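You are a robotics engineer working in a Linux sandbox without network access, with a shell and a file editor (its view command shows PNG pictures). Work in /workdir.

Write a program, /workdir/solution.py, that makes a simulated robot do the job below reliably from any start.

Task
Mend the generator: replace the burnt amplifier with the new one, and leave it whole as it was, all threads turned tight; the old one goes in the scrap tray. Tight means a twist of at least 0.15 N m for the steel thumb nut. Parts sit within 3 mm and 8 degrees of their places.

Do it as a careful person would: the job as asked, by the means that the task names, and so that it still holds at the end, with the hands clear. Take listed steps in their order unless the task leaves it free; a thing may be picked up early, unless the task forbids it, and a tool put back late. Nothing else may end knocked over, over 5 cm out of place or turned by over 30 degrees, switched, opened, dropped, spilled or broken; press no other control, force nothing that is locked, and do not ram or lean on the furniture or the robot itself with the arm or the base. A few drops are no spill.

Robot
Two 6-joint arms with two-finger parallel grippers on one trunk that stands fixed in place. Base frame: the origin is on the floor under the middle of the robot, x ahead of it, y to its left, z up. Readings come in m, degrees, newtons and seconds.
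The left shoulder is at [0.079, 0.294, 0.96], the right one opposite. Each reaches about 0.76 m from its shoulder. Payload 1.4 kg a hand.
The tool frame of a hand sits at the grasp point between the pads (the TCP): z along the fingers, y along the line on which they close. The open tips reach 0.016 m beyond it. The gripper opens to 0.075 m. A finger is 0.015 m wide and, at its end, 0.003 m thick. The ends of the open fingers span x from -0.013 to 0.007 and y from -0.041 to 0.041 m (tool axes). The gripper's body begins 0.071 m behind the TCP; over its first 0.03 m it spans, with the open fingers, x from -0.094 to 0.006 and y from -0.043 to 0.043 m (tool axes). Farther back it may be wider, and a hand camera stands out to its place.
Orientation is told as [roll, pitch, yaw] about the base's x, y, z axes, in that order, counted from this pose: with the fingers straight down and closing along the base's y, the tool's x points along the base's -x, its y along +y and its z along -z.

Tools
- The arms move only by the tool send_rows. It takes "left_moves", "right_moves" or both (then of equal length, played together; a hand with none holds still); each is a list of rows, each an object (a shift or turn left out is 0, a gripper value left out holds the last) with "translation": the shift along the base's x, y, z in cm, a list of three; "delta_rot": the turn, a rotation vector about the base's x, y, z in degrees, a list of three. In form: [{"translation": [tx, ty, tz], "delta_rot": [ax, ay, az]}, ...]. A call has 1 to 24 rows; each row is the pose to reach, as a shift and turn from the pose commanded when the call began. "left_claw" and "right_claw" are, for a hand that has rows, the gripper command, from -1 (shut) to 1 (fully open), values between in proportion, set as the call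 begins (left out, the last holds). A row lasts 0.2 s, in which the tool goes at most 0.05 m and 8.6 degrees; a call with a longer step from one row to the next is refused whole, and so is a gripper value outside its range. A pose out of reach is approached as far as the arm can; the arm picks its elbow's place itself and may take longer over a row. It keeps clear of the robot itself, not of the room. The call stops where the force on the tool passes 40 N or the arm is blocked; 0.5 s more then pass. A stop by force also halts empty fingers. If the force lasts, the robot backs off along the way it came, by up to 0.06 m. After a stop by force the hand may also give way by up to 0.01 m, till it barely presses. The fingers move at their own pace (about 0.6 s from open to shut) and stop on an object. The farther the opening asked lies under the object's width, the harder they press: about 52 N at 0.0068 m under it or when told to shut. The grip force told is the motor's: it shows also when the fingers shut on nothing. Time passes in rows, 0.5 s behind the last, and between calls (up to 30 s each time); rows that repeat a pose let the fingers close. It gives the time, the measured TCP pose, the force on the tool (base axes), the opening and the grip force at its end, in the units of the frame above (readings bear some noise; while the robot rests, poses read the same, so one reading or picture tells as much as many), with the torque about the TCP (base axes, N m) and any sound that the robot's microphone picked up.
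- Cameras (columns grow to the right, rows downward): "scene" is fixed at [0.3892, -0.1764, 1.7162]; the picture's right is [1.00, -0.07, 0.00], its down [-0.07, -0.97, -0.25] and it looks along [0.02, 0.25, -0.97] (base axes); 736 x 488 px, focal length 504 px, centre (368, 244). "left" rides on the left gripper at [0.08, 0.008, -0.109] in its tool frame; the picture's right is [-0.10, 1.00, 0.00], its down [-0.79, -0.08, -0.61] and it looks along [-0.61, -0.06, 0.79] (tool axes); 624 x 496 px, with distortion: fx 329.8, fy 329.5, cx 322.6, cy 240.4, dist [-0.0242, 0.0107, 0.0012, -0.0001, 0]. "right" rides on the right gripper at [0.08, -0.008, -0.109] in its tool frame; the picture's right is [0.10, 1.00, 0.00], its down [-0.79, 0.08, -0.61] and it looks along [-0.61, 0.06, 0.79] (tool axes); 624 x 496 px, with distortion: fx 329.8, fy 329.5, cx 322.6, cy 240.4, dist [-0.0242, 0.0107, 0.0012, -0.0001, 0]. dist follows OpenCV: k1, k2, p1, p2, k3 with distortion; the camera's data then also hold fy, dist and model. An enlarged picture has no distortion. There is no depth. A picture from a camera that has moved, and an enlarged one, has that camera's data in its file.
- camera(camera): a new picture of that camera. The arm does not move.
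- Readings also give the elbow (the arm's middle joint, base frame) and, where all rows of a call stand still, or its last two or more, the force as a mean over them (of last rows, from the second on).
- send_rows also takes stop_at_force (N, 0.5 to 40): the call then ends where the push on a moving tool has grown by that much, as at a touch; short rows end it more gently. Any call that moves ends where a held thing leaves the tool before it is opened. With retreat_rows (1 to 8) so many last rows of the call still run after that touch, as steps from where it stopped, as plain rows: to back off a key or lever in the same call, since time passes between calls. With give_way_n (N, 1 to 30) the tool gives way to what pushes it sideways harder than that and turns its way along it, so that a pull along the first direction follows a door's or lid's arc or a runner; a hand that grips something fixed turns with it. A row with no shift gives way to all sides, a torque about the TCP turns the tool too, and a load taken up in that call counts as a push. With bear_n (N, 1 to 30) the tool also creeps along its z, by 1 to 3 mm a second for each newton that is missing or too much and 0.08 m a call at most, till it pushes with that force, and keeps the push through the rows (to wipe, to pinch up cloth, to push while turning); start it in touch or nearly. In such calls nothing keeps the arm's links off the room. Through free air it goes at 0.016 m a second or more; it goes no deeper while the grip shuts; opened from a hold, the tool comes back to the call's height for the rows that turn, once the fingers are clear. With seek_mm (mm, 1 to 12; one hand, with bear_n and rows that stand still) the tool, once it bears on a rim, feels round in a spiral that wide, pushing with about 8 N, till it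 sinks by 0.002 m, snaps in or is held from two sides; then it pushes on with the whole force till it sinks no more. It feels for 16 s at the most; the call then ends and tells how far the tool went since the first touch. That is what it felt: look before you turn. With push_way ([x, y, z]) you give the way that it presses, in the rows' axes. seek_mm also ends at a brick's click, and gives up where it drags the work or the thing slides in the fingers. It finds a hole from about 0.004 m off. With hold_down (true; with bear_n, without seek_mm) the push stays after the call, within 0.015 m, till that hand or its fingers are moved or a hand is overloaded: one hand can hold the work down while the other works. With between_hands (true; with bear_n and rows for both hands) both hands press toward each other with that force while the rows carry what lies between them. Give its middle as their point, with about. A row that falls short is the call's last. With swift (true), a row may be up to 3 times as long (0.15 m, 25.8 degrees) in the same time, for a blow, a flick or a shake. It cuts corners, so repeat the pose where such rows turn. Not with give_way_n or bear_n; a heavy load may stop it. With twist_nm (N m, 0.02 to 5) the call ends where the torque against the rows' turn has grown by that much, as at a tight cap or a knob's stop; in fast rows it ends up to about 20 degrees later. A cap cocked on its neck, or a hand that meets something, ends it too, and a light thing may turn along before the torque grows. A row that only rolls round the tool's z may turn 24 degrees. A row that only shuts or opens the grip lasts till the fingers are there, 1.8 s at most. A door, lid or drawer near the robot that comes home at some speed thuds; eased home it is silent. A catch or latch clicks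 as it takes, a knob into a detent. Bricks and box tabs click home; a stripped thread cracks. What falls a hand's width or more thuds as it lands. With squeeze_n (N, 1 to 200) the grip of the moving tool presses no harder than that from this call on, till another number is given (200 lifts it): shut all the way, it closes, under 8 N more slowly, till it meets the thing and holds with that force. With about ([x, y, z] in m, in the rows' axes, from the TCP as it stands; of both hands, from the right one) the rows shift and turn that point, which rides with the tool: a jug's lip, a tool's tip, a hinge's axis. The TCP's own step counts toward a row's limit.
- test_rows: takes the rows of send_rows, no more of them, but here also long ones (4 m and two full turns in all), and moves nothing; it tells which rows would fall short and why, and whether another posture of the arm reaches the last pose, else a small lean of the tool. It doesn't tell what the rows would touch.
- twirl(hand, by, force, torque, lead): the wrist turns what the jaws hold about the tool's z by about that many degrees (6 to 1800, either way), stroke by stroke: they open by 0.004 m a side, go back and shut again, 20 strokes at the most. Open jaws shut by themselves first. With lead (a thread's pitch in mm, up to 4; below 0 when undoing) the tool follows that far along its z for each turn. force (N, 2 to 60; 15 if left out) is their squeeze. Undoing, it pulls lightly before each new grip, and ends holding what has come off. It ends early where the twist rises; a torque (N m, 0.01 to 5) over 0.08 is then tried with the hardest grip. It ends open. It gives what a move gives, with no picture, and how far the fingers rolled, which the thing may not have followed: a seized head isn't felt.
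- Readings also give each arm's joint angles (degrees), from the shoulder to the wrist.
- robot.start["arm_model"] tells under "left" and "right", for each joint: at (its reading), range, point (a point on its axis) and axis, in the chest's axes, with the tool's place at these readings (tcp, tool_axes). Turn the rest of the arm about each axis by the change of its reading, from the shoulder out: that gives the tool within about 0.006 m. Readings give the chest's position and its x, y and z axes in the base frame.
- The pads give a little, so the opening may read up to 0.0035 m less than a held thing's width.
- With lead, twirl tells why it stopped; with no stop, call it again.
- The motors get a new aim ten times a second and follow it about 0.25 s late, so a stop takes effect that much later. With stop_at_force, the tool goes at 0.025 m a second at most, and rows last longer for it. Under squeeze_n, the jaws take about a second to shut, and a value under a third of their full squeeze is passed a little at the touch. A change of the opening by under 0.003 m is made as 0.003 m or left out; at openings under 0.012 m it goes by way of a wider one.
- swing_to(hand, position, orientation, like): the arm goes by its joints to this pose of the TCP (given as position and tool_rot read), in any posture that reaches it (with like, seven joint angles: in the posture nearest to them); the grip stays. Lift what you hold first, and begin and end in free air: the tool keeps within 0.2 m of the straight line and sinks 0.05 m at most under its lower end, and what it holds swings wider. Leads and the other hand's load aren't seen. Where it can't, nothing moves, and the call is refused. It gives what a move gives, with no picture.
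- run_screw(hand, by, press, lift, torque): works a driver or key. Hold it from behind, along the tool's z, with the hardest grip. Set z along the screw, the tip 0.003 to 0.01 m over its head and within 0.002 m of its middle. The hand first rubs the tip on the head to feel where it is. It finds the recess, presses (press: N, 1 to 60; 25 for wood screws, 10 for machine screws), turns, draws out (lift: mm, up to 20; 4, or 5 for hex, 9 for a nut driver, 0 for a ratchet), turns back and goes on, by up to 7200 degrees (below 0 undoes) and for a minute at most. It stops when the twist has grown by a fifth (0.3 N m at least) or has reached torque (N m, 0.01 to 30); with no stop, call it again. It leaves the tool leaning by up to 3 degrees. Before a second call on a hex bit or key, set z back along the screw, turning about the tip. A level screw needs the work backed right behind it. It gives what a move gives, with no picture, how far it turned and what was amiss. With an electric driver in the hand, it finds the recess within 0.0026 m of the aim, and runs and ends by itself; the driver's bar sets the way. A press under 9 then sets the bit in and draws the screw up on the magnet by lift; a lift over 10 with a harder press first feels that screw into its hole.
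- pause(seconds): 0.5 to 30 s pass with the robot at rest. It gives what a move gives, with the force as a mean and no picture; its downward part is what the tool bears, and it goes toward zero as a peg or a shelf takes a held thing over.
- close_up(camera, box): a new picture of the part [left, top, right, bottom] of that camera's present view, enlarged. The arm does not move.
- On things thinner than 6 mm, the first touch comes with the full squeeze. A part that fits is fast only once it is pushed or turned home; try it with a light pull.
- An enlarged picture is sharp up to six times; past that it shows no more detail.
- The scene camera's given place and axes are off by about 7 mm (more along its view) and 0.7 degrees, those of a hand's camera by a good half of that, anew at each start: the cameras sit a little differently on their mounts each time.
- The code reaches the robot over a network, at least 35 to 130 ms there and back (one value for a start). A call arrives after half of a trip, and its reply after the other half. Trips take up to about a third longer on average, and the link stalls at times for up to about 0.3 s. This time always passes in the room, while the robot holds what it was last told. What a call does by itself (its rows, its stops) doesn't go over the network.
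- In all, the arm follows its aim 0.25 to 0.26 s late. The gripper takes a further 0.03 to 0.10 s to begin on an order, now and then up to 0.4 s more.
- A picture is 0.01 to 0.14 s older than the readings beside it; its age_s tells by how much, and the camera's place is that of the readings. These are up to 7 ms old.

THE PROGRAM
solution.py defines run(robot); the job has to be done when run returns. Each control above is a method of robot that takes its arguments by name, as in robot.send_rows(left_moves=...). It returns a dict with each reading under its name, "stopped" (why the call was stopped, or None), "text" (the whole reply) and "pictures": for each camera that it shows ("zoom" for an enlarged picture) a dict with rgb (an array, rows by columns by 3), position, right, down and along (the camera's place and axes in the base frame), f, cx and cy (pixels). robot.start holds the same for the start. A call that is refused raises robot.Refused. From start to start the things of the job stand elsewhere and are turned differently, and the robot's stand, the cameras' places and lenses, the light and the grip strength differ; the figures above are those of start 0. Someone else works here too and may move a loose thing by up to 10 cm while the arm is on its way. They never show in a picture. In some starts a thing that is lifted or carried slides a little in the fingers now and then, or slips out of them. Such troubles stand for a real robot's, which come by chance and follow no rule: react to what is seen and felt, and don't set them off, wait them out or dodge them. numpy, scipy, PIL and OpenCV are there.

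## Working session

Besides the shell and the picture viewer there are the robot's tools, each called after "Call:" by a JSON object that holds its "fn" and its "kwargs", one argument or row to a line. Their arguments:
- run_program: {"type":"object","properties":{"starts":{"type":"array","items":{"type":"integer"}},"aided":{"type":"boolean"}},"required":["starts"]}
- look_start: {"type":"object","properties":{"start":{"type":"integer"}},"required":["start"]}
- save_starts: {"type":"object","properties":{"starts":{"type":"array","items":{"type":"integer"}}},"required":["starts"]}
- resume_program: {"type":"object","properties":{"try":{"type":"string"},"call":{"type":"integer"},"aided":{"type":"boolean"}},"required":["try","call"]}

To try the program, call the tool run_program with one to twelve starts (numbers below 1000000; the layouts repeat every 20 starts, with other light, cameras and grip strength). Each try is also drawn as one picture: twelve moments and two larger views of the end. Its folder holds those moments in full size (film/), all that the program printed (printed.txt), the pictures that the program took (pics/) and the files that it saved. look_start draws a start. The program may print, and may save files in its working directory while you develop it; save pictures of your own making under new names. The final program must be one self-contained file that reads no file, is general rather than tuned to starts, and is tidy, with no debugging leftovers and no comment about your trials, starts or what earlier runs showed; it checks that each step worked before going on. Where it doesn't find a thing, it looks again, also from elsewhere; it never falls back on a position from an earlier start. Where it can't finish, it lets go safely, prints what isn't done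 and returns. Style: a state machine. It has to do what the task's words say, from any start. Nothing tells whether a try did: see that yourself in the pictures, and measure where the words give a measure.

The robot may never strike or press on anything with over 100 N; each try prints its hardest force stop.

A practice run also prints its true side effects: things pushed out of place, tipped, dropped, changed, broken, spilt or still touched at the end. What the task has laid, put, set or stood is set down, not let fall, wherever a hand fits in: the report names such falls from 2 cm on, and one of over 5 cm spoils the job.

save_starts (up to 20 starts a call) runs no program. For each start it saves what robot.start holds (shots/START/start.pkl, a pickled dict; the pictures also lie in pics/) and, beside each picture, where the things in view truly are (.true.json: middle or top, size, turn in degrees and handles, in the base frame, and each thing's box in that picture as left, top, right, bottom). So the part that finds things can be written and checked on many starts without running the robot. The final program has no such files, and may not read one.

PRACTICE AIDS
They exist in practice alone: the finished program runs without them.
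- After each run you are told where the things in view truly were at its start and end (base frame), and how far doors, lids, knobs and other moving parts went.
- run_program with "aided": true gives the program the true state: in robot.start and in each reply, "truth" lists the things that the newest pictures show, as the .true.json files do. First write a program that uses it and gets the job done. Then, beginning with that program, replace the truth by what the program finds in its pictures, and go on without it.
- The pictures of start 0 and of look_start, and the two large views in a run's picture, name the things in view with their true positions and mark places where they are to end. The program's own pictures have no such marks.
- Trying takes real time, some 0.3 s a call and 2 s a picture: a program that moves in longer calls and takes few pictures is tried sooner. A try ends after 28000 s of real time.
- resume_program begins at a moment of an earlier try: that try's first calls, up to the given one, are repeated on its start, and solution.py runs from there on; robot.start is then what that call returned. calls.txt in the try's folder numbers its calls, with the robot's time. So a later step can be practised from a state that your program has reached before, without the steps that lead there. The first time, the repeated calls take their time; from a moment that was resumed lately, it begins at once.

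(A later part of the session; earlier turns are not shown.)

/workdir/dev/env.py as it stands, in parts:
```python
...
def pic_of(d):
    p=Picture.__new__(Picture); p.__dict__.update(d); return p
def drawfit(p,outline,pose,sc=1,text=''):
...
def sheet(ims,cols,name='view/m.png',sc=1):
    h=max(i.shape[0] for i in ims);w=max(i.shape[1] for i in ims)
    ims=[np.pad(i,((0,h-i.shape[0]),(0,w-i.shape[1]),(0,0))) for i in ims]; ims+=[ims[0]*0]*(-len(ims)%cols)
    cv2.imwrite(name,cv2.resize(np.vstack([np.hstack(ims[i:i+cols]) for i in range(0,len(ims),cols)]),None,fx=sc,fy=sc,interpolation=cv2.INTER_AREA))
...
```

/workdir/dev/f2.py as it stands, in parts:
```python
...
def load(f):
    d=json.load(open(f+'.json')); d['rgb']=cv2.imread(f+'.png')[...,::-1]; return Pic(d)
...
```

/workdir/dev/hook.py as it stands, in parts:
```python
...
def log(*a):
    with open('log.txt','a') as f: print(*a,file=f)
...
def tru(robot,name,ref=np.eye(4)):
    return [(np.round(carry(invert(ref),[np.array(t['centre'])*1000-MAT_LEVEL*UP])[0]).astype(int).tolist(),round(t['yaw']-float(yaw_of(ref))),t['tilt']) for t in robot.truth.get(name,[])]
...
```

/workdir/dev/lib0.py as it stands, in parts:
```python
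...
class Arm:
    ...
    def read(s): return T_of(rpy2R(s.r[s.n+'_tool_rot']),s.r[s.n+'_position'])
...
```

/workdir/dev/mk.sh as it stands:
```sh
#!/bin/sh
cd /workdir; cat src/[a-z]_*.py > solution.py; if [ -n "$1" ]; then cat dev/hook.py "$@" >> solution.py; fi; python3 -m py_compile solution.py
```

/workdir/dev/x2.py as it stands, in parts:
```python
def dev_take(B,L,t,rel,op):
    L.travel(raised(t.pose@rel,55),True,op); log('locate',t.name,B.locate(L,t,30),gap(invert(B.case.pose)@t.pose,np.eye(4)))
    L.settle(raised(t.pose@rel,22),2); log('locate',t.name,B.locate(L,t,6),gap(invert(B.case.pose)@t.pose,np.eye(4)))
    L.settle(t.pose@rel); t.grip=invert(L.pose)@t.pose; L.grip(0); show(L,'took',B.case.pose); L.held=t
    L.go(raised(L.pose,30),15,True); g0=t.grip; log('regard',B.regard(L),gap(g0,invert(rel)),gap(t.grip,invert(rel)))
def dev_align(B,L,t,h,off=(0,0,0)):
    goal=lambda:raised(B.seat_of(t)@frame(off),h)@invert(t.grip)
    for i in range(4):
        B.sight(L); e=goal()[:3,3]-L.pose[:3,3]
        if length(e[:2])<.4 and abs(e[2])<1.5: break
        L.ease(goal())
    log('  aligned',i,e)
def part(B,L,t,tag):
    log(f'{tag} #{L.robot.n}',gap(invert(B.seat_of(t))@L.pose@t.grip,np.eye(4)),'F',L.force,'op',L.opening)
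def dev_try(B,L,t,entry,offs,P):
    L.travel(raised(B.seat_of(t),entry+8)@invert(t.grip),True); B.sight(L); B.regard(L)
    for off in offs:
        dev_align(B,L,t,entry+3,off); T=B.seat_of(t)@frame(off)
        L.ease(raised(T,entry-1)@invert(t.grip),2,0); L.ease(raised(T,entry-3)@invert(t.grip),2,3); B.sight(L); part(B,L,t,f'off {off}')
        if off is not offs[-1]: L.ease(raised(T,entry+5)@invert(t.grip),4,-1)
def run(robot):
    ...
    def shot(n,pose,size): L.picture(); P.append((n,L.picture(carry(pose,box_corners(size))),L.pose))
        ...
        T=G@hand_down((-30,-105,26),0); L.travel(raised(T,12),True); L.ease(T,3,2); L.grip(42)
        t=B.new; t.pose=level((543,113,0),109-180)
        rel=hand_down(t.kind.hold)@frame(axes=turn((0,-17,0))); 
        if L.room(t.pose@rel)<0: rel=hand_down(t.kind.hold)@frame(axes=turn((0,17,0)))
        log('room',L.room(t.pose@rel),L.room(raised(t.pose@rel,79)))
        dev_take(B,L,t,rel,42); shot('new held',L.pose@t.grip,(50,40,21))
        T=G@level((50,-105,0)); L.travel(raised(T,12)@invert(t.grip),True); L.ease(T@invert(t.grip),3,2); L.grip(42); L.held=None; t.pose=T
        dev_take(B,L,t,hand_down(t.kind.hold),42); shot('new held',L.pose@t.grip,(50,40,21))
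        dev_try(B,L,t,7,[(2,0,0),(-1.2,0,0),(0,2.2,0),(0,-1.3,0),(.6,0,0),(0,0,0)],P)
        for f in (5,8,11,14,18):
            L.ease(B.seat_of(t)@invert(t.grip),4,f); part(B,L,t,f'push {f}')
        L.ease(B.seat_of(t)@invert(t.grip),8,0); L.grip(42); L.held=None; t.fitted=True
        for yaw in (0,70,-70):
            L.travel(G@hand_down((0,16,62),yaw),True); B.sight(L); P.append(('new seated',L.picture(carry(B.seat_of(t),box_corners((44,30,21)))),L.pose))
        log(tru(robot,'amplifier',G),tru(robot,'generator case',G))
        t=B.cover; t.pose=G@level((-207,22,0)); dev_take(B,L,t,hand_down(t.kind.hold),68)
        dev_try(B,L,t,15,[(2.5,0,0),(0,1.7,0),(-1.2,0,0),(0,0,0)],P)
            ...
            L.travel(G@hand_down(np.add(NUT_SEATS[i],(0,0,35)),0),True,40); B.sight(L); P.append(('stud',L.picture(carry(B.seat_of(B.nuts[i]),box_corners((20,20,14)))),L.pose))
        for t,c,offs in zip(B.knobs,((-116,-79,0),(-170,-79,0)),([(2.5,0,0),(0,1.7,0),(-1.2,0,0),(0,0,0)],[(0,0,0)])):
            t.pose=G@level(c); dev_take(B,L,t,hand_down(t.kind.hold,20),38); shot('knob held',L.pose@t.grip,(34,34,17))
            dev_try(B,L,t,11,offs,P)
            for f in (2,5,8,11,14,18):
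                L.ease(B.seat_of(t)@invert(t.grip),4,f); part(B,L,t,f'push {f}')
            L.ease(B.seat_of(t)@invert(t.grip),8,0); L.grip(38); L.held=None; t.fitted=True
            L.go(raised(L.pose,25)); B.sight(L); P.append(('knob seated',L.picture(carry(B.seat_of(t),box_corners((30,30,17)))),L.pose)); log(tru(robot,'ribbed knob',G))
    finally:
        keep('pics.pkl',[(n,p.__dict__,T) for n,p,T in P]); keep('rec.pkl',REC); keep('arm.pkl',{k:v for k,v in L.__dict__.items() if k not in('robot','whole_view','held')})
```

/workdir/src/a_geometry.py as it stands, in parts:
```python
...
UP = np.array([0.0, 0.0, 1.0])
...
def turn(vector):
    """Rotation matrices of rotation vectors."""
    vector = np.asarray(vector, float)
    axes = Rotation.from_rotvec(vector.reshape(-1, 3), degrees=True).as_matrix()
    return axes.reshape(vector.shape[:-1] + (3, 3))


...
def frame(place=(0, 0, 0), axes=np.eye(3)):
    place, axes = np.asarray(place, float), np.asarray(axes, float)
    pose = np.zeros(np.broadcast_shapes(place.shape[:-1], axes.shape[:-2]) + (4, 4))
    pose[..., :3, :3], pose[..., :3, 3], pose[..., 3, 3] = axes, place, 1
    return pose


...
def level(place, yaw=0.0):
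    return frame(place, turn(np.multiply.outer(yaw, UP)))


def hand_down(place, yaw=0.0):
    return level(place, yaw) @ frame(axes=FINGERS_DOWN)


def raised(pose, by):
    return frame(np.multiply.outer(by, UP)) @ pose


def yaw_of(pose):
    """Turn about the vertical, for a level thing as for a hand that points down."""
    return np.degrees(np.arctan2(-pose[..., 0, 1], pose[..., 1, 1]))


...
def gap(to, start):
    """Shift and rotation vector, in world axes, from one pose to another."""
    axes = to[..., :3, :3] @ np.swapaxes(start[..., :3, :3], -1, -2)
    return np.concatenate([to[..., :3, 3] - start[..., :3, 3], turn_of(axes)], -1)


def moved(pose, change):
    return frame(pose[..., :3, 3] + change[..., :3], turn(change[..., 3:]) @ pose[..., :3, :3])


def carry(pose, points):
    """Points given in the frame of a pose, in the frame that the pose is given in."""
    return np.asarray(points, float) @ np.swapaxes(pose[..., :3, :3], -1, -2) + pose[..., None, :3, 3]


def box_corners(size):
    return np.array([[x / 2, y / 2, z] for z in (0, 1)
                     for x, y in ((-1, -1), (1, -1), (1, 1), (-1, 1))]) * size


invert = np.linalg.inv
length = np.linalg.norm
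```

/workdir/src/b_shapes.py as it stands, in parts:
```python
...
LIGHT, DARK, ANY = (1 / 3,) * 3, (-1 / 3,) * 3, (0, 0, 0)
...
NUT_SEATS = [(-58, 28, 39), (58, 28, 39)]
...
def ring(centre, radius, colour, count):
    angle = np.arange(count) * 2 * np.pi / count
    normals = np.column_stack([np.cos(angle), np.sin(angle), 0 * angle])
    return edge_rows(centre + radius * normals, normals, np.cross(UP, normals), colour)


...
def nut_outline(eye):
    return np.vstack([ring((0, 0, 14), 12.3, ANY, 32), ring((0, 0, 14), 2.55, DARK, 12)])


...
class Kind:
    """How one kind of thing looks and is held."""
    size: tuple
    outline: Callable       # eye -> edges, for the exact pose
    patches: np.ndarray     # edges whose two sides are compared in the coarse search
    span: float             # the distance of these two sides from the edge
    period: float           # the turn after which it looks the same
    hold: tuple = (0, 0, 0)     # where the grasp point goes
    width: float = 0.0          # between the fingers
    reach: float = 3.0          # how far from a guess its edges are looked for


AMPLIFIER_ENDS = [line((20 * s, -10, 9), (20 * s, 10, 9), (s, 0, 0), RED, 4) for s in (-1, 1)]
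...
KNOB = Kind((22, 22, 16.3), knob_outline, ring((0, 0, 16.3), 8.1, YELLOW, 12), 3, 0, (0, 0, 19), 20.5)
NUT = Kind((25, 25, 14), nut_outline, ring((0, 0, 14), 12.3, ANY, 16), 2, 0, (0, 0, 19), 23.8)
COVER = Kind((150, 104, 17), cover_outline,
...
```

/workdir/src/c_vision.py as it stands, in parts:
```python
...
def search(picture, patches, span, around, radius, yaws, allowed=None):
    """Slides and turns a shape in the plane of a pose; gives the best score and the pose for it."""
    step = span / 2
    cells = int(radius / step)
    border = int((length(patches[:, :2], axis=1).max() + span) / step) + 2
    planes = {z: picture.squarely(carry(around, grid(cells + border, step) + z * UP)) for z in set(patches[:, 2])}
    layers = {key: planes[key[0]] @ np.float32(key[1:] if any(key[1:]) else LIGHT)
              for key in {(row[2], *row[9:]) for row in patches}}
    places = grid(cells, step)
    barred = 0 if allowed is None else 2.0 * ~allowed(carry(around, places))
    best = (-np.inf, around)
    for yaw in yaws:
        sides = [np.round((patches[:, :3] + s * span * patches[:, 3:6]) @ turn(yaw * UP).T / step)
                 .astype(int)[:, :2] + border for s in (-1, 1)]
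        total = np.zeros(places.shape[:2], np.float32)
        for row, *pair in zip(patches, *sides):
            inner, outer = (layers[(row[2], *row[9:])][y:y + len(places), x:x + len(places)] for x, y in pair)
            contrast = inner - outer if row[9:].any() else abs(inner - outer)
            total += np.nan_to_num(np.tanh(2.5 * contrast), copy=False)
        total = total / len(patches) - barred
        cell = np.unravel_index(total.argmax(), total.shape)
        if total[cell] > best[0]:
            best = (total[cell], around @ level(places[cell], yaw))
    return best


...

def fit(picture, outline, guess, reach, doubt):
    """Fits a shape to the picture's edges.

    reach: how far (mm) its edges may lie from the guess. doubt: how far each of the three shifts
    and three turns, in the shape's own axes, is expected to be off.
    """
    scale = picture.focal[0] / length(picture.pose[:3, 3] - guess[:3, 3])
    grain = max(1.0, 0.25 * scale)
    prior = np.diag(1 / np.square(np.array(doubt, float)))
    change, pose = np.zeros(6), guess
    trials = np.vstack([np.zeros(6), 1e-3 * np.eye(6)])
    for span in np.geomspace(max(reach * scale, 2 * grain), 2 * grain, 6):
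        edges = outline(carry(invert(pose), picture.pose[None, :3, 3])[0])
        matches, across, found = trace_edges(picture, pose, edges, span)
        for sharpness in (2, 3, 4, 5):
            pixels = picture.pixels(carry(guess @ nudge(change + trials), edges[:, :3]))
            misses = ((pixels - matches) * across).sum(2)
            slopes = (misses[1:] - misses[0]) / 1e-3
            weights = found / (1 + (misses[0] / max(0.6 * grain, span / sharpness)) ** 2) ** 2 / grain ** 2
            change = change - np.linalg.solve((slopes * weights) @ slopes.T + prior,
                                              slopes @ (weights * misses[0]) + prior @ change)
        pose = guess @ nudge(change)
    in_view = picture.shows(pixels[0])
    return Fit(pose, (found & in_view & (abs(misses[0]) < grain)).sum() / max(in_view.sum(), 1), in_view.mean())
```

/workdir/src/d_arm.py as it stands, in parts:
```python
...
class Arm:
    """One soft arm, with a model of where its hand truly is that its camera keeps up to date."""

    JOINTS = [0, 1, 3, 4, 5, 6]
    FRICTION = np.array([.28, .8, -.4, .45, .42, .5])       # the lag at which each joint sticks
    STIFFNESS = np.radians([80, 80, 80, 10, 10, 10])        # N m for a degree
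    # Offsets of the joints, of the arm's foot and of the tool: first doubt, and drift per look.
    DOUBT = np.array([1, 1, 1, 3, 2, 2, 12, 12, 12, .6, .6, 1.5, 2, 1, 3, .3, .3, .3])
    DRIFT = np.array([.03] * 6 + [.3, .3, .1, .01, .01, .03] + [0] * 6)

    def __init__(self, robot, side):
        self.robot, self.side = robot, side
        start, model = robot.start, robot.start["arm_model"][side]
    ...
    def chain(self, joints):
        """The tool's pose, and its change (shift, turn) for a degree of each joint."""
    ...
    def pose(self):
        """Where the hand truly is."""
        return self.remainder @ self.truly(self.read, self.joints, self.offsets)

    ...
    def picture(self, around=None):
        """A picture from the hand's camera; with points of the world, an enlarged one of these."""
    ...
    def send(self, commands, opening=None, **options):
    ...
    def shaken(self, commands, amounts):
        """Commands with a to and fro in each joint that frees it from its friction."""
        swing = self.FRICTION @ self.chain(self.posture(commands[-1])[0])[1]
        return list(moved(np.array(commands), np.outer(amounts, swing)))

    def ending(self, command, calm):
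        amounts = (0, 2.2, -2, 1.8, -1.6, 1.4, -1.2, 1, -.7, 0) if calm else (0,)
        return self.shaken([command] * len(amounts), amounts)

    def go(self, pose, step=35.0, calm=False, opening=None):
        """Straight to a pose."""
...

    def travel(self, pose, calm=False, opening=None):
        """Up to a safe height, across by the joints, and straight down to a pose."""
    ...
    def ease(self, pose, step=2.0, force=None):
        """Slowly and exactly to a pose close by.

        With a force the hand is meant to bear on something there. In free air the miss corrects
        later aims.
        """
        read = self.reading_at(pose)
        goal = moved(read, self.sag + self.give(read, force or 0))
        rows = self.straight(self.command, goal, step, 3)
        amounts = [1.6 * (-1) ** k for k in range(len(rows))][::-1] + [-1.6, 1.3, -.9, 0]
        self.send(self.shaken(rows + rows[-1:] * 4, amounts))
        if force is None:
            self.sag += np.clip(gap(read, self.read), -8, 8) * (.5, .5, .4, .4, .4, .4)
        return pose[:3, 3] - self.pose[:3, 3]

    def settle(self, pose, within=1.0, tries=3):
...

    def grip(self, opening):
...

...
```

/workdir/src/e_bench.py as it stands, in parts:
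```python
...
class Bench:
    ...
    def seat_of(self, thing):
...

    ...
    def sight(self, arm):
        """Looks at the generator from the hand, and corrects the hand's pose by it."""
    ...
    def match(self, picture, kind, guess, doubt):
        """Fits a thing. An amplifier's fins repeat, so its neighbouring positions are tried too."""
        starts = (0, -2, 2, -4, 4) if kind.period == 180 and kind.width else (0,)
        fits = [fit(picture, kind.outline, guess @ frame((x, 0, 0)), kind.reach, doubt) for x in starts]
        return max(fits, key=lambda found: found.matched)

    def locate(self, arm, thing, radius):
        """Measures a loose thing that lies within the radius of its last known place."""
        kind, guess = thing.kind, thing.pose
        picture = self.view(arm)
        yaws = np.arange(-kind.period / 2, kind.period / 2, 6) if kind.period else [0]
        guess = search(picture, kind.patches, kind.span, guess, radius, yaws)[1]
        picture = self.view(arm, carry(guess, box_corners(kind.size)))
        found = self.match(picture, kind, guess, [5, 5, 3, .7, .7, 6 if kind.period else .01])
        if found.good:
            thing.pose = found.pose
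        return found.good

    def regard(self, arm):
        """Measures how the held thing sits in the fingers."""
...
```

```bash
cd /workdir; for d in runs/015_*; do echo $d; cut -c1-220 $d/log.txt; done
```

```text
runs/015_start14
gen 0.63610095 0.7364341085271318 1.0 [298.06 119.74   2.58  -0.36  -0.61 -45.45] [([301, 124, 25], -45, 0)]
  look r #6 surprise [-4.42 -2.36 -2.13 -0.06 -1.18  0.29]
  look r #8 surprise [ 0.54 -0.66 -0.15 -0.18 -0.17 -0.13]
  look r #10 surprise [-1.33  0.29  0.6   0.1   0.13  0.46]
  look l #13 surprise [ -8.54 -19.71   0.82  -6.22  -2.53  -0.45]
  look l #15 surprise [-1.48  0.15  0.94 -0.12  0.07 -0.2 ]
  look l #17 surprise [-0.25 -0.29 -1.04 -0.1   0.21  0.47]
old [0.12 0.11 0.22 0.15 0.05 0.15 1.07 0.76 0.61]
big [0.08 0.08 0.08 0.1  0.08 0.09 0.35 0.38 0.33]
long [0.05 0.11 0.08 0.09 0.02 0.13 0.3  0.36 0.39]
slow [0.06 0.13 0.13 0.12 0.09 0.08 0.69 0.3  0.58]
sq 8 None 24.3 [(-1.0, 0.13), (-3.0, 0.15), (-5.2, 0.1), (-6.7, 0.1), (-9.0, 0.07)] rel yaw -8.6 [([300, 124, 25], -45, 0)]
sq 15 None 24.0 [(-0.5, 0.04), (-2.4, 0.08), (-4.4, 0.06), (-6.0, 0.11), (-8.1, 0.19)] rel yaw -7.9 [([300, 125, 25], -45, 0)]
sq 30 None 23.8 [(-0.5, 0.06), (-2.0, 0.12), (-4.1, 0.13), (-6.0, 0.17), (-7.7, 0.17)] rel yaw -7.5 [([300, 125, 25], -45, 0)]
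sq 200 None 23.5 [(-0.4, 0.11), (-1.7, 0.15), (-3.7, 0.19), (-5.5, 0.2), (-7.0, 0.22)] rel yaw -6.7 [([300, 125, 25], -46, 0)]
lift4    #112 t=191 p=[-0.16 11.78 57.97] r=[-0.1   0.04 90.1 ] F=[-2.3  1.4 -3.8] M=[-0.08 -0.01  0.  ] op=46.5
lift8    #113 t=193 p=[-0.65 11.56 58.04] r=[-0.2   0.14 90.1 ] F=[-2.   0.8 -8.5] M=[ 0.04  0.13 -0.03] op=46.5
lift12   #114 t=195 p=[-1.14 11.14 58.54] r=[-0.19  0.34 89.91] F=[ -4.5   1.1 -10.7] M=[-0.04 -0.08 -0.07] op=46.5
lift16   #115 t=197 p=[-4.9  11.57 60.07] r=[-0.37  1.23 89.84] F=[ -0.3   0.4 -12.7] M=[ 0.12 -0.04 -0.02] op=46.5
lift20   #116 t=199 p=[-6.06 11.5  63.14] r=[-0.33  1.52 89.55] F=[ -2.1   2.1 -12.2] M=[ 0.21 -0.05 -0.03] op=46.5
[([296, 130, 30], -47, 1)] 1
runs/015_start16
gen 0.5002413 0.29457364341085274 1.0 [707.43 142.86   3.2    1.54   0.21 -43.  ] []
runs/015_start2
gen 0.69977677 0.8875968992248062 1.0 [327.63  82.99  -4.1   -0.43  -0.26 -44.72] [([336, 88, 25], -45, 0)]
  look r #6 surprise [-7.15 -7.25 -2.88 -0.64 -0.28 -0.24]
  look r #8 surprise [-0.21 -0.89 -0.18 -0.47  0.09 -0.12]
  look r #10 surprise [-1.35  0.82  0.54  0.22 -0.16  0.35]
  look l #13 surprise [-8.56 -7.72  0.59  0.44 -2.57  0.45]
  look l #15 surprise [-0.52 -1.16  0.19  0.26 -0.04 -0.27]
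  look l #17 surprise [-0.13  0.08  0.03 -0.05 -0.04  0.46]
old [0.17 0.1  0.16 0.1  0.07 0.07 1.03 0.77 0.24]
big [0.11 0.15 0.19 0.11 0.07 0.08 0.6  0.67 0.29]
long [0.15 0.07 0.07 0.16 0.09 0.18 0.54 0.54 0.59]
slow [0.1  0.15 0.12 0.1  0.12 0.12 0.5  0.36 0.54]
sq 8 None 24.1 [(-0.9, 0.04), (-2.7, 0.07), (-4.9, 0.1), (-6.5, 0.13), (-8.5, 0.12)] rel yaw -8.1 [([336, 89, 25], -45, 0)]
sq 15 None 23.8 [(-0.7, 0.17), (-2.2, 0.12), (-4.2, 0.07), (-5.9, 0.09), (-8.0, 0.14)] rel yaw -7.8 [([336, 89, 25], -45, 0)]
sq 30 None 23.8 [(-0.5, 0.06), (-1.9, 0.2), (-3.9, 0.14), (-5.6, 0.17), (-7.4, 0.16)] rel yaw -7.1 [([336, 89, 25], -45, 0)]
sq 200 None 23.4 [(-0.4, 0.14), (-1.8, 0.18), (-3.5, 0.19), (-5.3, 0.18), (-7.1, 0.26)] rel yaw -6.4 [([336, 89, 25], -46, 0)]
lift4    #109 t=181 p=[ 0.06 12.07 58.51] r=[-0.33 -0.06 90.03] F=[-2.9  0.1 -3.8] M=[-0.16 -0.01 -0.23] op=46.5
lift8    #110 t=183 p=[ 0.41 12.41 59.02] r=[-0.34 -0.15 89.83] F=[-0.4 -0.4 -7.8] M=[-0.19 -0.15 -0.01] op=46.5
lift12   #111 t=185 p=[ 0.62 11.91 59.31] r=[-0.44 -0.14 89.83] F=[ -0.8   2.2 -10.1] M=[-0.08 -0.07  0.01] op=46.5
lift16   #112 t=187 p=[ 1.81 12.69 60.43] r=[-0.34 -0.27 90.23] F=[  0.9   0.  -13.3] M=[ 0.12 -0.05 -0.03] op=46.5
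lift20   #113 t=189 p=[ 3.54 11.87 64.03] r=[-0.64 -0.66 90.25] F=[ -0.8   2.2 -13.9] M=[ 0.14 -0.08 -0.02] op=46.5
[([338, 87, 30], -46, 0)] 0
runs/015_start5
gen 0.7423663 0.8178294573643411 1.0 [398.14   4.99  -8.86  -0.88   0.2  -45.53] []
  look r #6 surprise [ -2.28 -20.36  -0.7   -3.37   0.74   1.34]
  look r #8 surprise [ 0.61 -0.91 -1.26 -0.36  0.08 -0.02]
  look r #10 surprise [-2.22  0.47  1.04  0.06  0.07  0.36]
  look l #13 surprise [-11.39 -10.12  -0.82  -0.52   0.73   6.4 ]
  look l #15 surprise [ 0.26 -1.38  0.95  0.08  0.16 -0.2 ]
  look l #17 surprise [-0.46  1.41 -0.35  0.37  0.1   0.38]
old [0.11 0.18 0.28 0.12 0.04 0.1  0.91 0.89 1.12]
big [0.09 0.11 0.2  0.23 0.1  0.15 0.78 0.66 0.87]
long [0.07 0.15 0.17 0.12 0.07 0.06 0.72 0.51 1.05]
slow [0.05 0.29 0.3  0.11 0.1  0.1  1.02 0.39 1.46]
sq 8 None 24.1 [(-1.2, 0.09), (-3.0, 0.08), (-4.8, 0.07), (-6.8, 0.08), (-8.9, 0.11)] rel yaw -8.7 [([407, 18, 25], -45, 0)]
sq 15 None 24.0 [(-0.7, 0.13), (-2.4, 0.14), (-4.4, 0.12), (-6.2, 0.11), (-8.4, 0.09)] rel yaw -8.1 [([406, 18, 25], -45, 0)]
sq 30 None 23.8 [(-0.5, 0.15), (-2.1, 0.13), (-4.1, 0.1), (-6.0, 0.12), (-8.0, 0.15)] rel yaw -8.1 [([406, 18, 25], -45, 0)]
sq 200 None 23.5 [(-0.3, 0.08), (-1.6, 0.24), (-3.6, 0.21), (-5.6, 0.18), (-7.4, 0.26)] rel yaw -7.3 [([406, 19, 25], -45, 0)]
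lift4    #112 t=184 p=[ 0.43 12.25 59.02] r=[-0.04 -0.3  90.01] F=[-1.2  2.1 -2.8] M=[-0.33 -0.37 -0.01] op=46.6
lift8    #113 t=186 p=[ 0.9  13.16 60.25] r=[-0.05 -0.39 89.81] F=[-0.8  0.5 -6.9] M=[-0.21 -0.09 -0.04] op=46.6
lift12   #114 t=188 p=[ 1.61 12.19 60.55] r=[-0.06 -0.39 89.91] F=[-0.5  0.7 -9.3] M=[-0.06 -0.1  -0.06] op=46.6
lift16   #115 t=191 p=[ 3.51 13.94 63.23] r=[ 0.45 -0.43 90.3 ] F=[ -3.3   1.3 -13. ] M=[ 0.1  -0.09  0.03] op=46.6
lift20   #116 t=193 p=[ 9.76 13.43 71.71] r=[ 0.25 -1.44 89.99] F=[  2.5  -1.7 -12.8] M=[ 0.16 -0.09  0.01] op=46.6
[([413, 13, 36], -45, 1)] 1
```

```bash
cd /workdir && cat > dev/t5.py <<'EOF'
exec(open('dev/env.py').read())
ims=[];sc=[]
for s in (16,5,14,2):
    P=[(n,pic_of(d),T) for n,d,T in pickle.load(open(f'runs/015_start{s}/pics.pkl','rb'))]; G=pickle.load(open(f'runs/015_start{s}/G.pkl','rb'))
    for n,p,T in P:
        if n=='scene': sc.append(p.image[...,::-1].astype(np.uint8))
        if n.startswith('nut'):
            g=G@frame(NUT_SEATS[0]); f=fit(p,nut_outline,g,1.5,[2,2,2,1,1,.01]); print(s,n,f.matched,gap(invert(g)@f.pose,np.eye(4))); ims.append(drawfit(p,nut_outline,f.pose,text=n)[40:460,90:540])
sheet(ims[0::2]+ims[1::2],3); sheet(sc,2,'view/n.png')
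EOF
python3 dev/t5.py
```

```text
5 nut open 0.5681818181818182 [-0.08  0.11  0.04 -0.03  0.07  0.  ]
5 nut held 0.5588235294117647 [ 0.16  0.03 -0.25  0.15  0.15 -0.  ]
14 nut open 0.5227272727272727 [-0.06  0.04 -0.07 -0.08  0.13  0.  ]
14 nut held 0.47058823529411764 [-0.   -0.17 -0.16 -0.11  0.07  0.  ]
2 nut open 0.5454545454545454 [-0.22  0.15  0.11 -0.02  0.08  0.  ]
2 nut held 0.5454545454545454 [ 0.08  0.09 -0.1   0.05  0.07  0.  ]
```

View /workdir/view/m.png

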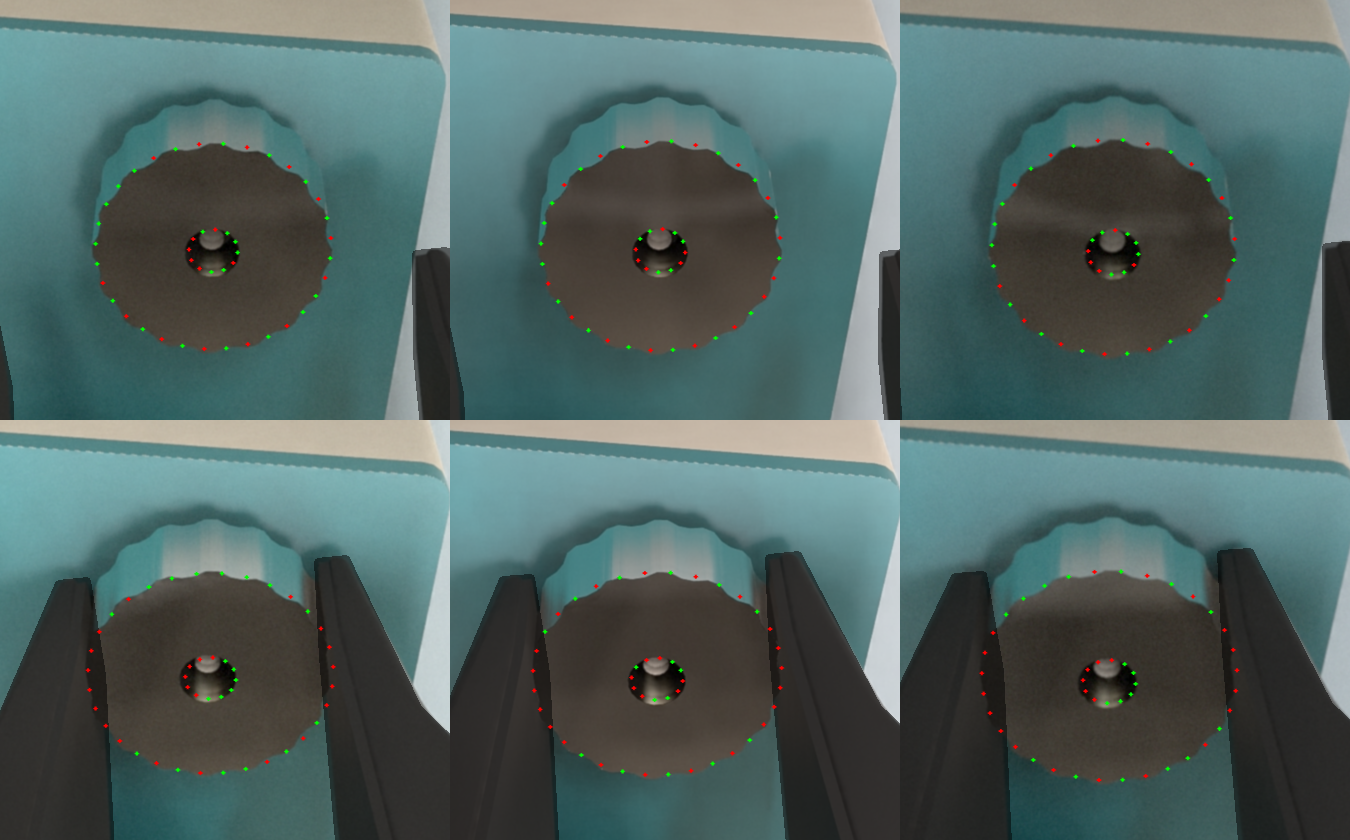

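View /workdir/view/n.png

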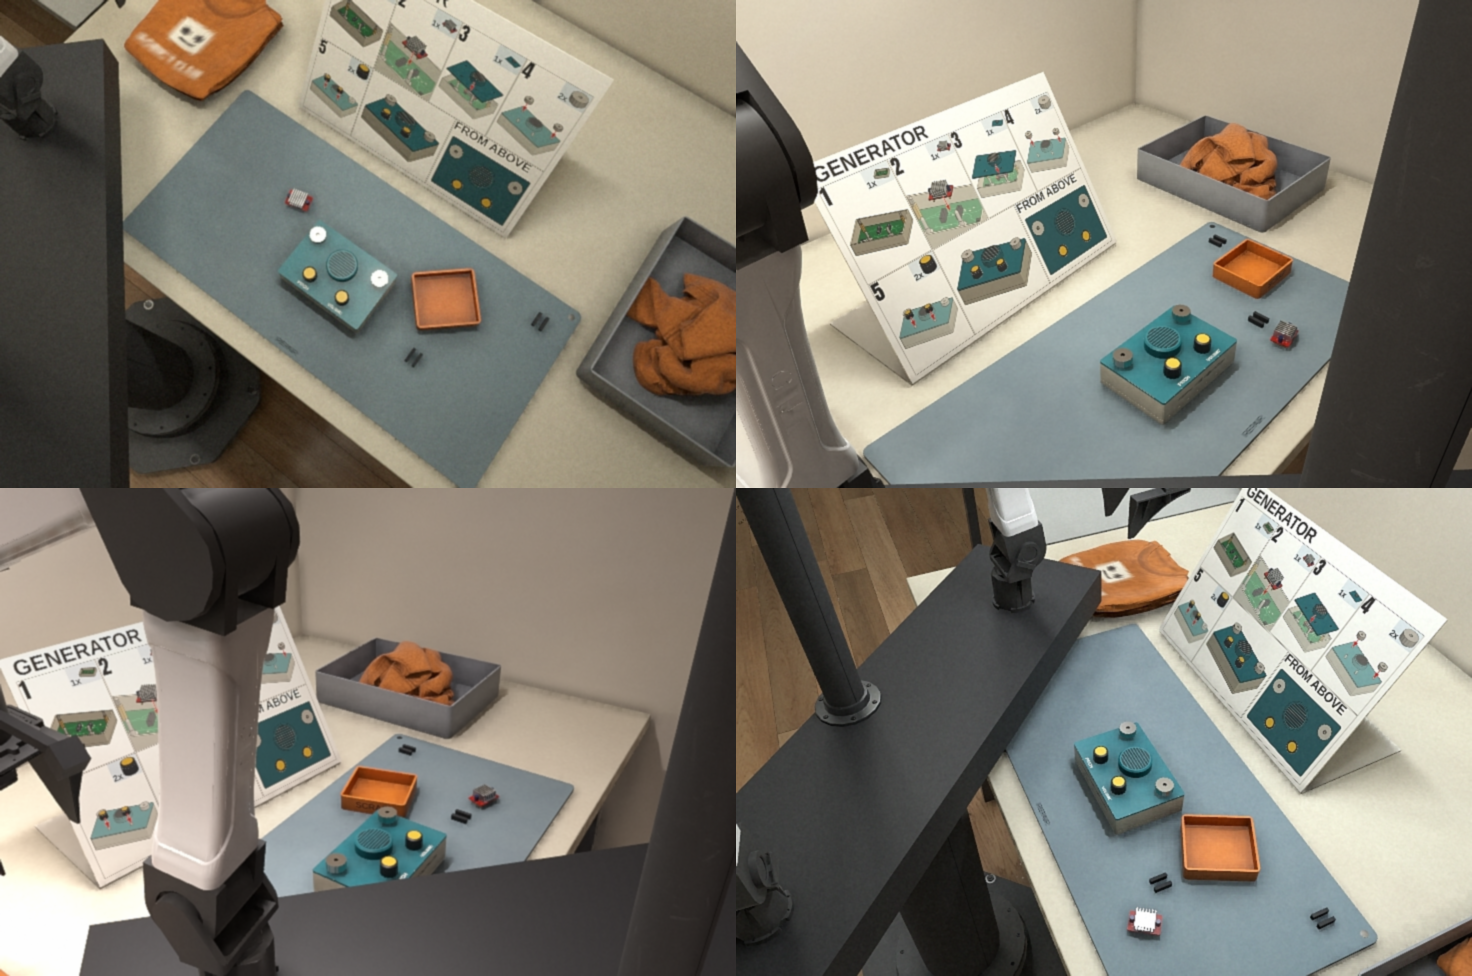

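```bash
cd /workdir && python3 - <<'EOF'
p='src/b_shapes.py'; s=open(p).read()
s=s.replace("np.vstack([ring((0, 0, 14), 12.3, ANY, 32), ring((0, 0, 14), 2.55, DARK, 12)])","np.vstack([ring((0, 0, 14), 12.25, ANY, 50), ring((0, 0, 14), 2.8, DARK, 12)])")
s=s.replace("    reach: float = 3.0          # how far from a guess its edges are looked for\n","    reach: float = 3.0          # how far from a guess its edges are looked for\n    rough: float = 0.25         # how far its true edges may lie from the outline\n")
s=s.replace("2, 0, (0, 0, 19), 23.8)","2, 0, (0, 0, 19), 23.8, rough=0.5)")
open(p,'w').write(s)
p='src/c_vision.py'; s=open(p).read()
s=s.replace("def fit(picture, outline, guess, reach, doubt):","def fit(picture, outline, guess, reach, doubt, rough=0.25):").replace("max(1.0, 0.25 * scale)","max(1.0, rough * scale)")
s=s.replace("""    layers = {key: planes[key[0]] @ np.float32(key[1:] if any(key[1:]) else LIGHT)
""","""    layers = {key: planes[key[0]] @ np.float32(key[1:]) if any(key[1:]) else planes[key[0]]
""").replace("else abs(inner - outer)","else length(inner - outer, axis=2)")
open(p,'w').write(s)
p='src/e_bench.py'; s=open(p).read()
s=s.replace("kind.reach, doubt) for x","kind.reach, doubt, kind.rough) for x")
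s=s.replace("            thing.pose = found.pose\n","            thing.pose = level(found.pose[:3, 3], yaw_of(found.pose))\n")
open(p,'w').write(s)
p='src/d_arm.py'; s=open(p).read()
s=s.replace("FRICTION = np.array([.28, .8, -.4, .45, .42, .5])       #","FRICTION = np.array([.3, .9, -.75, .55, .45, .5])       #")
s=s.replace("""        amounts = [1.6 * (-1) ** k for k in range(len(rows))][::-1] + [-1.6, 1.3, -.9, 0]
        self.send(self.shaken(rows + rows[-1:] * 4, amounts))""","""        fading = [-1.6, 1.45, -1.3, 1.15, -1, .85, -.6, 0]
        amounts = [1.6 * (-1) ** k for k in range(len(rows))][::-1] + fading
        self.send(self.shaken(rows + rows[-1:] * len(fading), amounts))""")
s=s.replace("(0, 2.2, -2, 1.8, -1.6, 1.4, -1.2, 1, -.7, 0) if calm","(0, 2, -1.8, 1.6, -1.4, 1.2, -1, .7, 0) if calm")
open(p,'w').write(s)
EOF
python3 - <<'EOF'
s=open('/workdir/dev/x2.py').read()
head=s[:s.index("def dev_try")].replace("B.locate(L,t,30)","B.locate(L,t,130)").replace("    L.settle(raised(t.pose@rel,22),2);","    L.travel(raised(t.pose@rel,22),True) if length(L.pose[:2,3]-(t.pose@rel)[:2,3])>20 else None; L.settle(raised(t.pose@rel,22),2);")
body=s[s.index("def run"):s.index("        dev_try(B,L,t,7,")]
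open('/workdir/dev/x5.py','w').write(head+'''
def dev_seek(B,L,t,entry,offs,bear):
    for off in offs:
        dev_align(B,L,t,entry+4,off); t0=L.robot.t
        try: L.send([L.command]*2,bear_n=bear,seek_mm=6)
        except Trouble as e: log(e)
        part(B,L,t,f'seek {off} {L.robot.t-t0:.0f}s'); L.command=moved(L.read,L.sag); L.send([L.command]*2); B.sight(L); part(B,L,t,'  after')
        L.ease(raised(B.seat_of(t),entry+7)@invert(t.grip),4,-2); part(B,L,t,'  up')
        if (invert(B.seat_of(t))@L.pose@t.grip)[2,3]<entry: L.ease(raised(B.seat_of(t),entry+7)@invert(t.grip),4,-8); part(B,L,t,'  up')
        L.settle(raised(B.seat_of(t),entry+7)@invert(t.grip))
def dev_tap(B,L,t,entry,offs,stay=False):
    for k,off in enumerate(offs):
        S=L.chain(L.joints)[1][1]; dz=3; lead=turn(45*UP)@(S[:3]*dz/S[2])*(1,1,0)
        dev_align(B,L,t,entry+dz,np.add(off,lead)); part(B,L,t,f'tap {off}')
        c=L.command
        for a in ((.5,1,1.5,1.5),(2,2.5,2.5)):
            L.send([moved(c,S*x) for x in a]); part(B,L,t,'   on')
        B.sight(L); part(B,L,t,'   seen')
        if stay and k==len(offs)-1: return
        L.send([moved(c,S*x) for x in (1,0,-1,-2,-2)]); L.settle(raised(B.seat_of(t),entry+7)@invert(t.grip),2,1)
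def dev_over(B,L,t,entry):
    L.travel(raised(B.seat_of(t),entry+9)@invert(t.grip),True); B.sight(L); g=t.grip; log('regard',B.regard(L),gap(t.grip,g))
'''+body+'''        dev_over(B,L,t,6.4)
        dev_seek(B,L,t,6.4,[(1.5,0,0),(-1.5,1,0),(0,2,0)],5)
        dev_tap(B,L,t,6.4,[(.8,0,0),(-.8,0,0),(0,1,0),(0,0,0)],True)
        for f in (6,16,20):
            L.ease(B.seat_of(t)@invert(t.grip),4,f); part(B,L,t,f'push {f}')
        L.ease(B.seat_of(t)@invert(t.grip),8,0); L.grip(42); L.held=None; t.fitted=True
        t=B.cover; t.pose=G@level((-207,22,0)); dev_take(B,L,t,hand_down(t.kind.hold),68)
        dev_over(B,L,t,15); dev_tap(B,L,t,15,[(2,0,0),(0,1.2,0),(0,0,0)],True)
        L.ease(B.seat_of(t)@invert(t.grip),2,3); part(B,L,t,'down'); L.grip(68); L.held=None; t.fitted=True
        L.go(raised(L.pose,40)); B.sight(L); log(tru(robot,'generator cover',G),tru(robot,'generator case',G))
        for i in (0,1):
            L.travel(G@hand_down(np.add(NUT_SEATS[i],(0,0,35)),0),True,40); B.sight(L); P.append(('stud',L.picture(carry(B.seat_of(B.nuts[i]),box_corners((20,20,14)))),L.pose))
        for t,c,offs in zip(B.knobs,((-116,-79,0),(-170,-79,0)),([(2,0,0),(0,1.3,0),(0,0,0)],[(0,0,0)])):
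            t.pose=G@level(c); dev_take(B,L,t,hand_down(t.kind.hold,20),38); shot('knob held',L.pose@t.grip,(34,34,17))
            dev_over(B,L,t,11)
            if len(offs)==1: dev_seek(B,L,t,11,[(2,1.5,0)],4)
            dev_tap(B,L,t,11,offs,True)
            for f in (2,6,10,15):
                L.ease(B.seat_of(t)@invert(t.grip),4,f); part(B,L,t,f'push {f}')
            L.ease(B.seat_of(t)@invert(t.grip),8,0); L.grip(38); L.held=None; t.fitted=True
            L.go(raised(L.pose,25)); B.sight(L); P.append(('knob seated',L.picture(carry(B.seat_of(t),box_corners((30,30,17)))),L.pose)); log(tru(robot,'ribbed knob',G))
    except Trouble as e: log('TROUBLE',e)
'''+s[s.index("    finally:"):])
EOF
dev/mk.sh dev/x5.py
```

```text
(no output)
```

Call:
{"fn": "resume_program", "kwargs": {
  "try": "011_start15",
  "call": 305,
  "aided": true
}}

```text
start 15: the program ran to its end; ended at 860 s after 166 calls; force stops 0; side effects: none; picture: runs/016_start15/film.png
truly, at the start (base frame, m): generator cover middle [0.407, 0.088, 0.79], turned -45.0 degrees; amplifier middle [0.543, 0.113, 0.756], turned 109.0 degrees; steel thumb nut middle [0.385, 0.149, 0.792], turned -45.0 degrees; steel thumb nut middle [0.467, 0.067, 0.792], turned -45.0 degrees; ribbed knob middle [0.366, 0.09, 0.794], turned -45.0 degrees; ribbed knob middle [0.408, 0.047, 0.794], turned -45.0 degrees; scrap tray top [0.615, -0.064, 0.75], turned 135.0 degrees; generator case middle [0.407, 0.088, 0.771], turned -45.0 degrees; repair work board middle [0.421, 0.103, 0.747], turned -45.0 degrees; scrap tray middle [0.615, -0.064, 0.758], turned -45.0 degrees; generator leaflet middle [0.652, 0.261, 0.873], turned -46.0 degrees; folded club t-shirt middle [0.232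, 0.567, 0.771], turned -44.0 degrees; folded club t-shirt middle [0.235, 0.576, 0.75], turned -46.0 degrees
truly, at the end (base frame, m): generator cover middle [0.313, 0.316, 0.754], turned -45.0 degrees; amplifier middle [0.418, 0.101, 0.769], turned 135.0 degrees; steel thumb nut middle [0.475, 0.255, 0.759], turned 49.0 degrees; steel thumb nut middle [0.551, -0.034, 0.759], turned -46.0 degrees; ribbed knob middle [0.269, 0.114, 0.754], turned -45.0 degrees; ribbed knob middle [0.23, 0.153, 0.754], turned -45.0 degrees; burnt amplifier middle [0.314, 0.036, 0.756], turned -45.0 degrees; scrap tray top [0.615, -0.064, 0.75], turned 135.0 degrees; generator case middle [0.406, 0.089, 0.771], turned -45.0 degrees; repair work board middle [0.421, 0.103, 0.747], turned -45.0 degrees; scrap tray middle [0.615, -0.064, 0.758], turned -45.0 degrees; generator leaflet middle [0.652, 0.261, 0.873], turned -46.0 degrees
```

```bash
cd /workdir; cut -c1-330 runs/016_start15/log.txt | sed 's/  */ /g; s/ op [0-9.]*$//'
```

```text
 !! 18 heard: pop
pull #18 t=566 p=[ 7.66 18.28 67.71] r=[ 0.63 -2.06 0.05] F=[ 2.4 -1.4 -0.1] M=[ 0.01 -0.02 0.01] op=23.0
room 33.20270105182679 22.719224185970333
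locate new amplifier False [ 78.84 113.49 0. 0. 0. -26. ]
locate new amplifier True [ 82.19 111.52 -0.74 0. 0. -26.18]
took #30 t=592 p=[ 83.54 111.09 26.67] r=[ -8.03 -15.42 -27.2 ] F=[ 0.6 -0.5 0.4] M=[ 0.01 0.03 -0.01] op=23.0
regard True [ 0.34 -0.09 -0.61 -0.25 0.34 0.28] [ 1. -0.41 0.29 0.85 -0.14 -0.33]
locate new amplifier True [ 47. -104.85 1.12 0. 0. -0.83]
locate new amplifier True [ 46.98 -104.26 1.28 0. 0. -0.65]
took #46 t=622 p=[ 46.25 -104.25 28.03] r=[ 0.12 0.1 -0.88] F=[-2.6 1.6 -0.7] M=[-0.02 0. -0.03] op=23.0
regard True [-0.64 -0.24 0.25 0.22 -0.11 -0.22] [-0.36 -0.27 -0.21 0.39 -0.22 -0.12]
regard True [ 0.24 0.12 -0.05 -0.12 0.07 -0.26]
 aligned 3 [-0.15 0.39 0.61]
 !! 62 the left tool went since the first touch: [0.0007, -0.0005, -0.0004]
seek (1.5, 0, 0) 18s #62 [ 7.09 -0.61 -0.79 0.17 -0.36 0.1 ] F [-2.5 2.8 7.2]
 after #64 [ 6.51 1.09 0.03 0.07 -0.5 0.25] F [-1.8 2.5 7.5]
 up #65 [ 4.94 -0.97 1.23 0.18 -0.45 0.04] F [ 2.4 -1.7 2.6]
 up #66 [ 4.35 -0.99 10.52 0.39 -0.66 0.24] F [ 0.3 -0.1 -0.6]
 look l #70 surprise [-0.57 -2.98 -1.19 -0.03 -0.16 -0.27]
 aligned 3 [-4.37 4.17 5.15]
 !! 78 the left tool went since the first touch: [0.0003, 0.0005, -0.0001]
seek (-1.5, 1, 0) 19s #78 [ 5.77 2.25 -0.82 -0.68 -1.81 0.14] F [-1.5 -3.1 5.4]
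 after #80 [ 5.37 1.47 0.45 -0.69 -1.71 0.04] F [-1. -2.6 6.3]
 up #81 [ 3.79 4.05 1.78 0.26 -0.93 -0.08] F [ 1. -2.1 1.2]
 up #82 [-16.42 9.37 13.12 1.17 3.2 -0.13] F [ 0.5 -0.6 -0.9]
 look l #86 surprise [ 0.94 2.61 -1.54 0.18 0.28 0.2 ]
 aligned 3 [ 3.44 -3.55 6.16]
 !! 94 the left tool went since the first touch: [0.0073, -0.0064, -0.0069] | stopped in row 2 (left hand): it sank and bears again, or is held from two sides; the commanded pose is now the measured one
the left arm stopped: stopped in row 2 (left hand): it sank and bears again, or is held from two sides; the commanded pose is now the measured one
seek (0, 2, 0) 18s #94 [12.71 3.21 -0.43 -0.44 -0.77 0.08] F [-0.9 -0.4 -0.1]
 after #96 [12.97 3.73 0.08 -0.22 -0.87 0.03] F [ 1. -0.2 0. ]
 up #97 [-0.24 0.16 12.94 0.1 -0.02 0.01] F [ 0.1 -0.6 -0.1]
 aligned 3 [-0.77 0.44 0.37]
tap (0.8, 0, 0) #108 [ 2.34 0.92 9.66 -0.04 0.08 -0.05] F [ 1. -1.6 0.4]
 on #109 [ 1.73 0.25 6.88 -0.15 0.28 -0.16] F [-0.9 0.7 1.4]
 on #110 [ 1.78 -0.17 6.19 -0.15 0.47 -0.16] F [-2.4 2.1 4.4]
 seen #111 [ 1.76 0.24 6.93 -0.23 0.37 -0.14] F [-2.4 2.1 4.4]
 aligned 3 [ 0.48 -0.06 1.79]
tap (-0.8, 0, 0) #121 [-0.02 0.24 8.65 0.02 -0.02 -0.01] F [ 1.8 -0.9 0.2]
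 on #122 [-1.02 0.06 7.36 -0.08 0.27 0.09] F [-0.8 0.9 0.1]
 on #123 [-0.95 -0.43 5.29 -0.09 0.58 -0.12] F [-2.3 1.5 2.8]
 seen #124 [-0.02 0.05 6.06 -0.12 0.36 -0.03] F [-2.3 1.5 2.8]
 aligned 3 [-0.91 0.34 -0.78]
tap (0, 1, 0) #134 [ 1.69 1.81 8.98 0.03 -0.03 -0.04] F [ 3.5 -1.5 0. ]
 on #135 [ 0.38 1.47 7.8 0.02 0.17 -0.04] F [-1.1 0.6 0.9]
 on #136 [-0.05 1.14 5.81 -0.09 0.47 -0.04] F [-3. 1.9 4.2]
 seen #137 [ 0.54 1.64 6.88 -0.04 0.25 -0.05] F [-3. 1.9 4.2]
 aligned 3 [ 0.11 -0.29 1. ]
tap (0, 0, 0) #146 [ 0.98 0.39 8.4 -0.1 -0.11 -0.15] F [-0.9 0.4 0.7]
 on #147 [ 0.09 -0.46 7.22 -0.09 0.38 -0.13] F [-1.1 0.8 1.7]
 on #148 [ 0.12 -0.02 5.91 -0.19 0.48 -0.12] F [ 2.1 -1.5 3.1]
 seen #149 [-0.03 0.11 6.36 -0.2 0.5 -0.14] F [ 2.1 -1.5 3.1]
push 6 #150 [-0.23 -0.16 3.82 -0.16 0.11 -0.03] F [ 0.5 -0.7 7.1]
 !! 151 heard: snap
push 16 #151 [-0.04 -1.12 -1.57 -0.26 0.4 -0.03] F [ 0.3 -0.5 14.8]
push 20 #152 [-0.14 -1.59 -2.28 -0.36 0.6 -0.02] F [-2. 1.2 18.9]
locate cover True [-207.83 24.32 -0.79 0. 0. -0.41]
locate cover False [-207.83 24.32 -0.79 0. 0. -0.41]
took #162 t=853 p=[-207.65 37.09 21.41] r=[ 0.05 -0.06 -0.41] F=[ 0.2 -0.3 -0.1] M=[-0.03 0. 0.02] op=0.0
regard False [-0.01 0.08 0.18 0.05 0.06 0.1 ] [-0.01 0.08 0.18 0.05 0.06 0.1 ]
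TROUBLE the generator is not where it was
```

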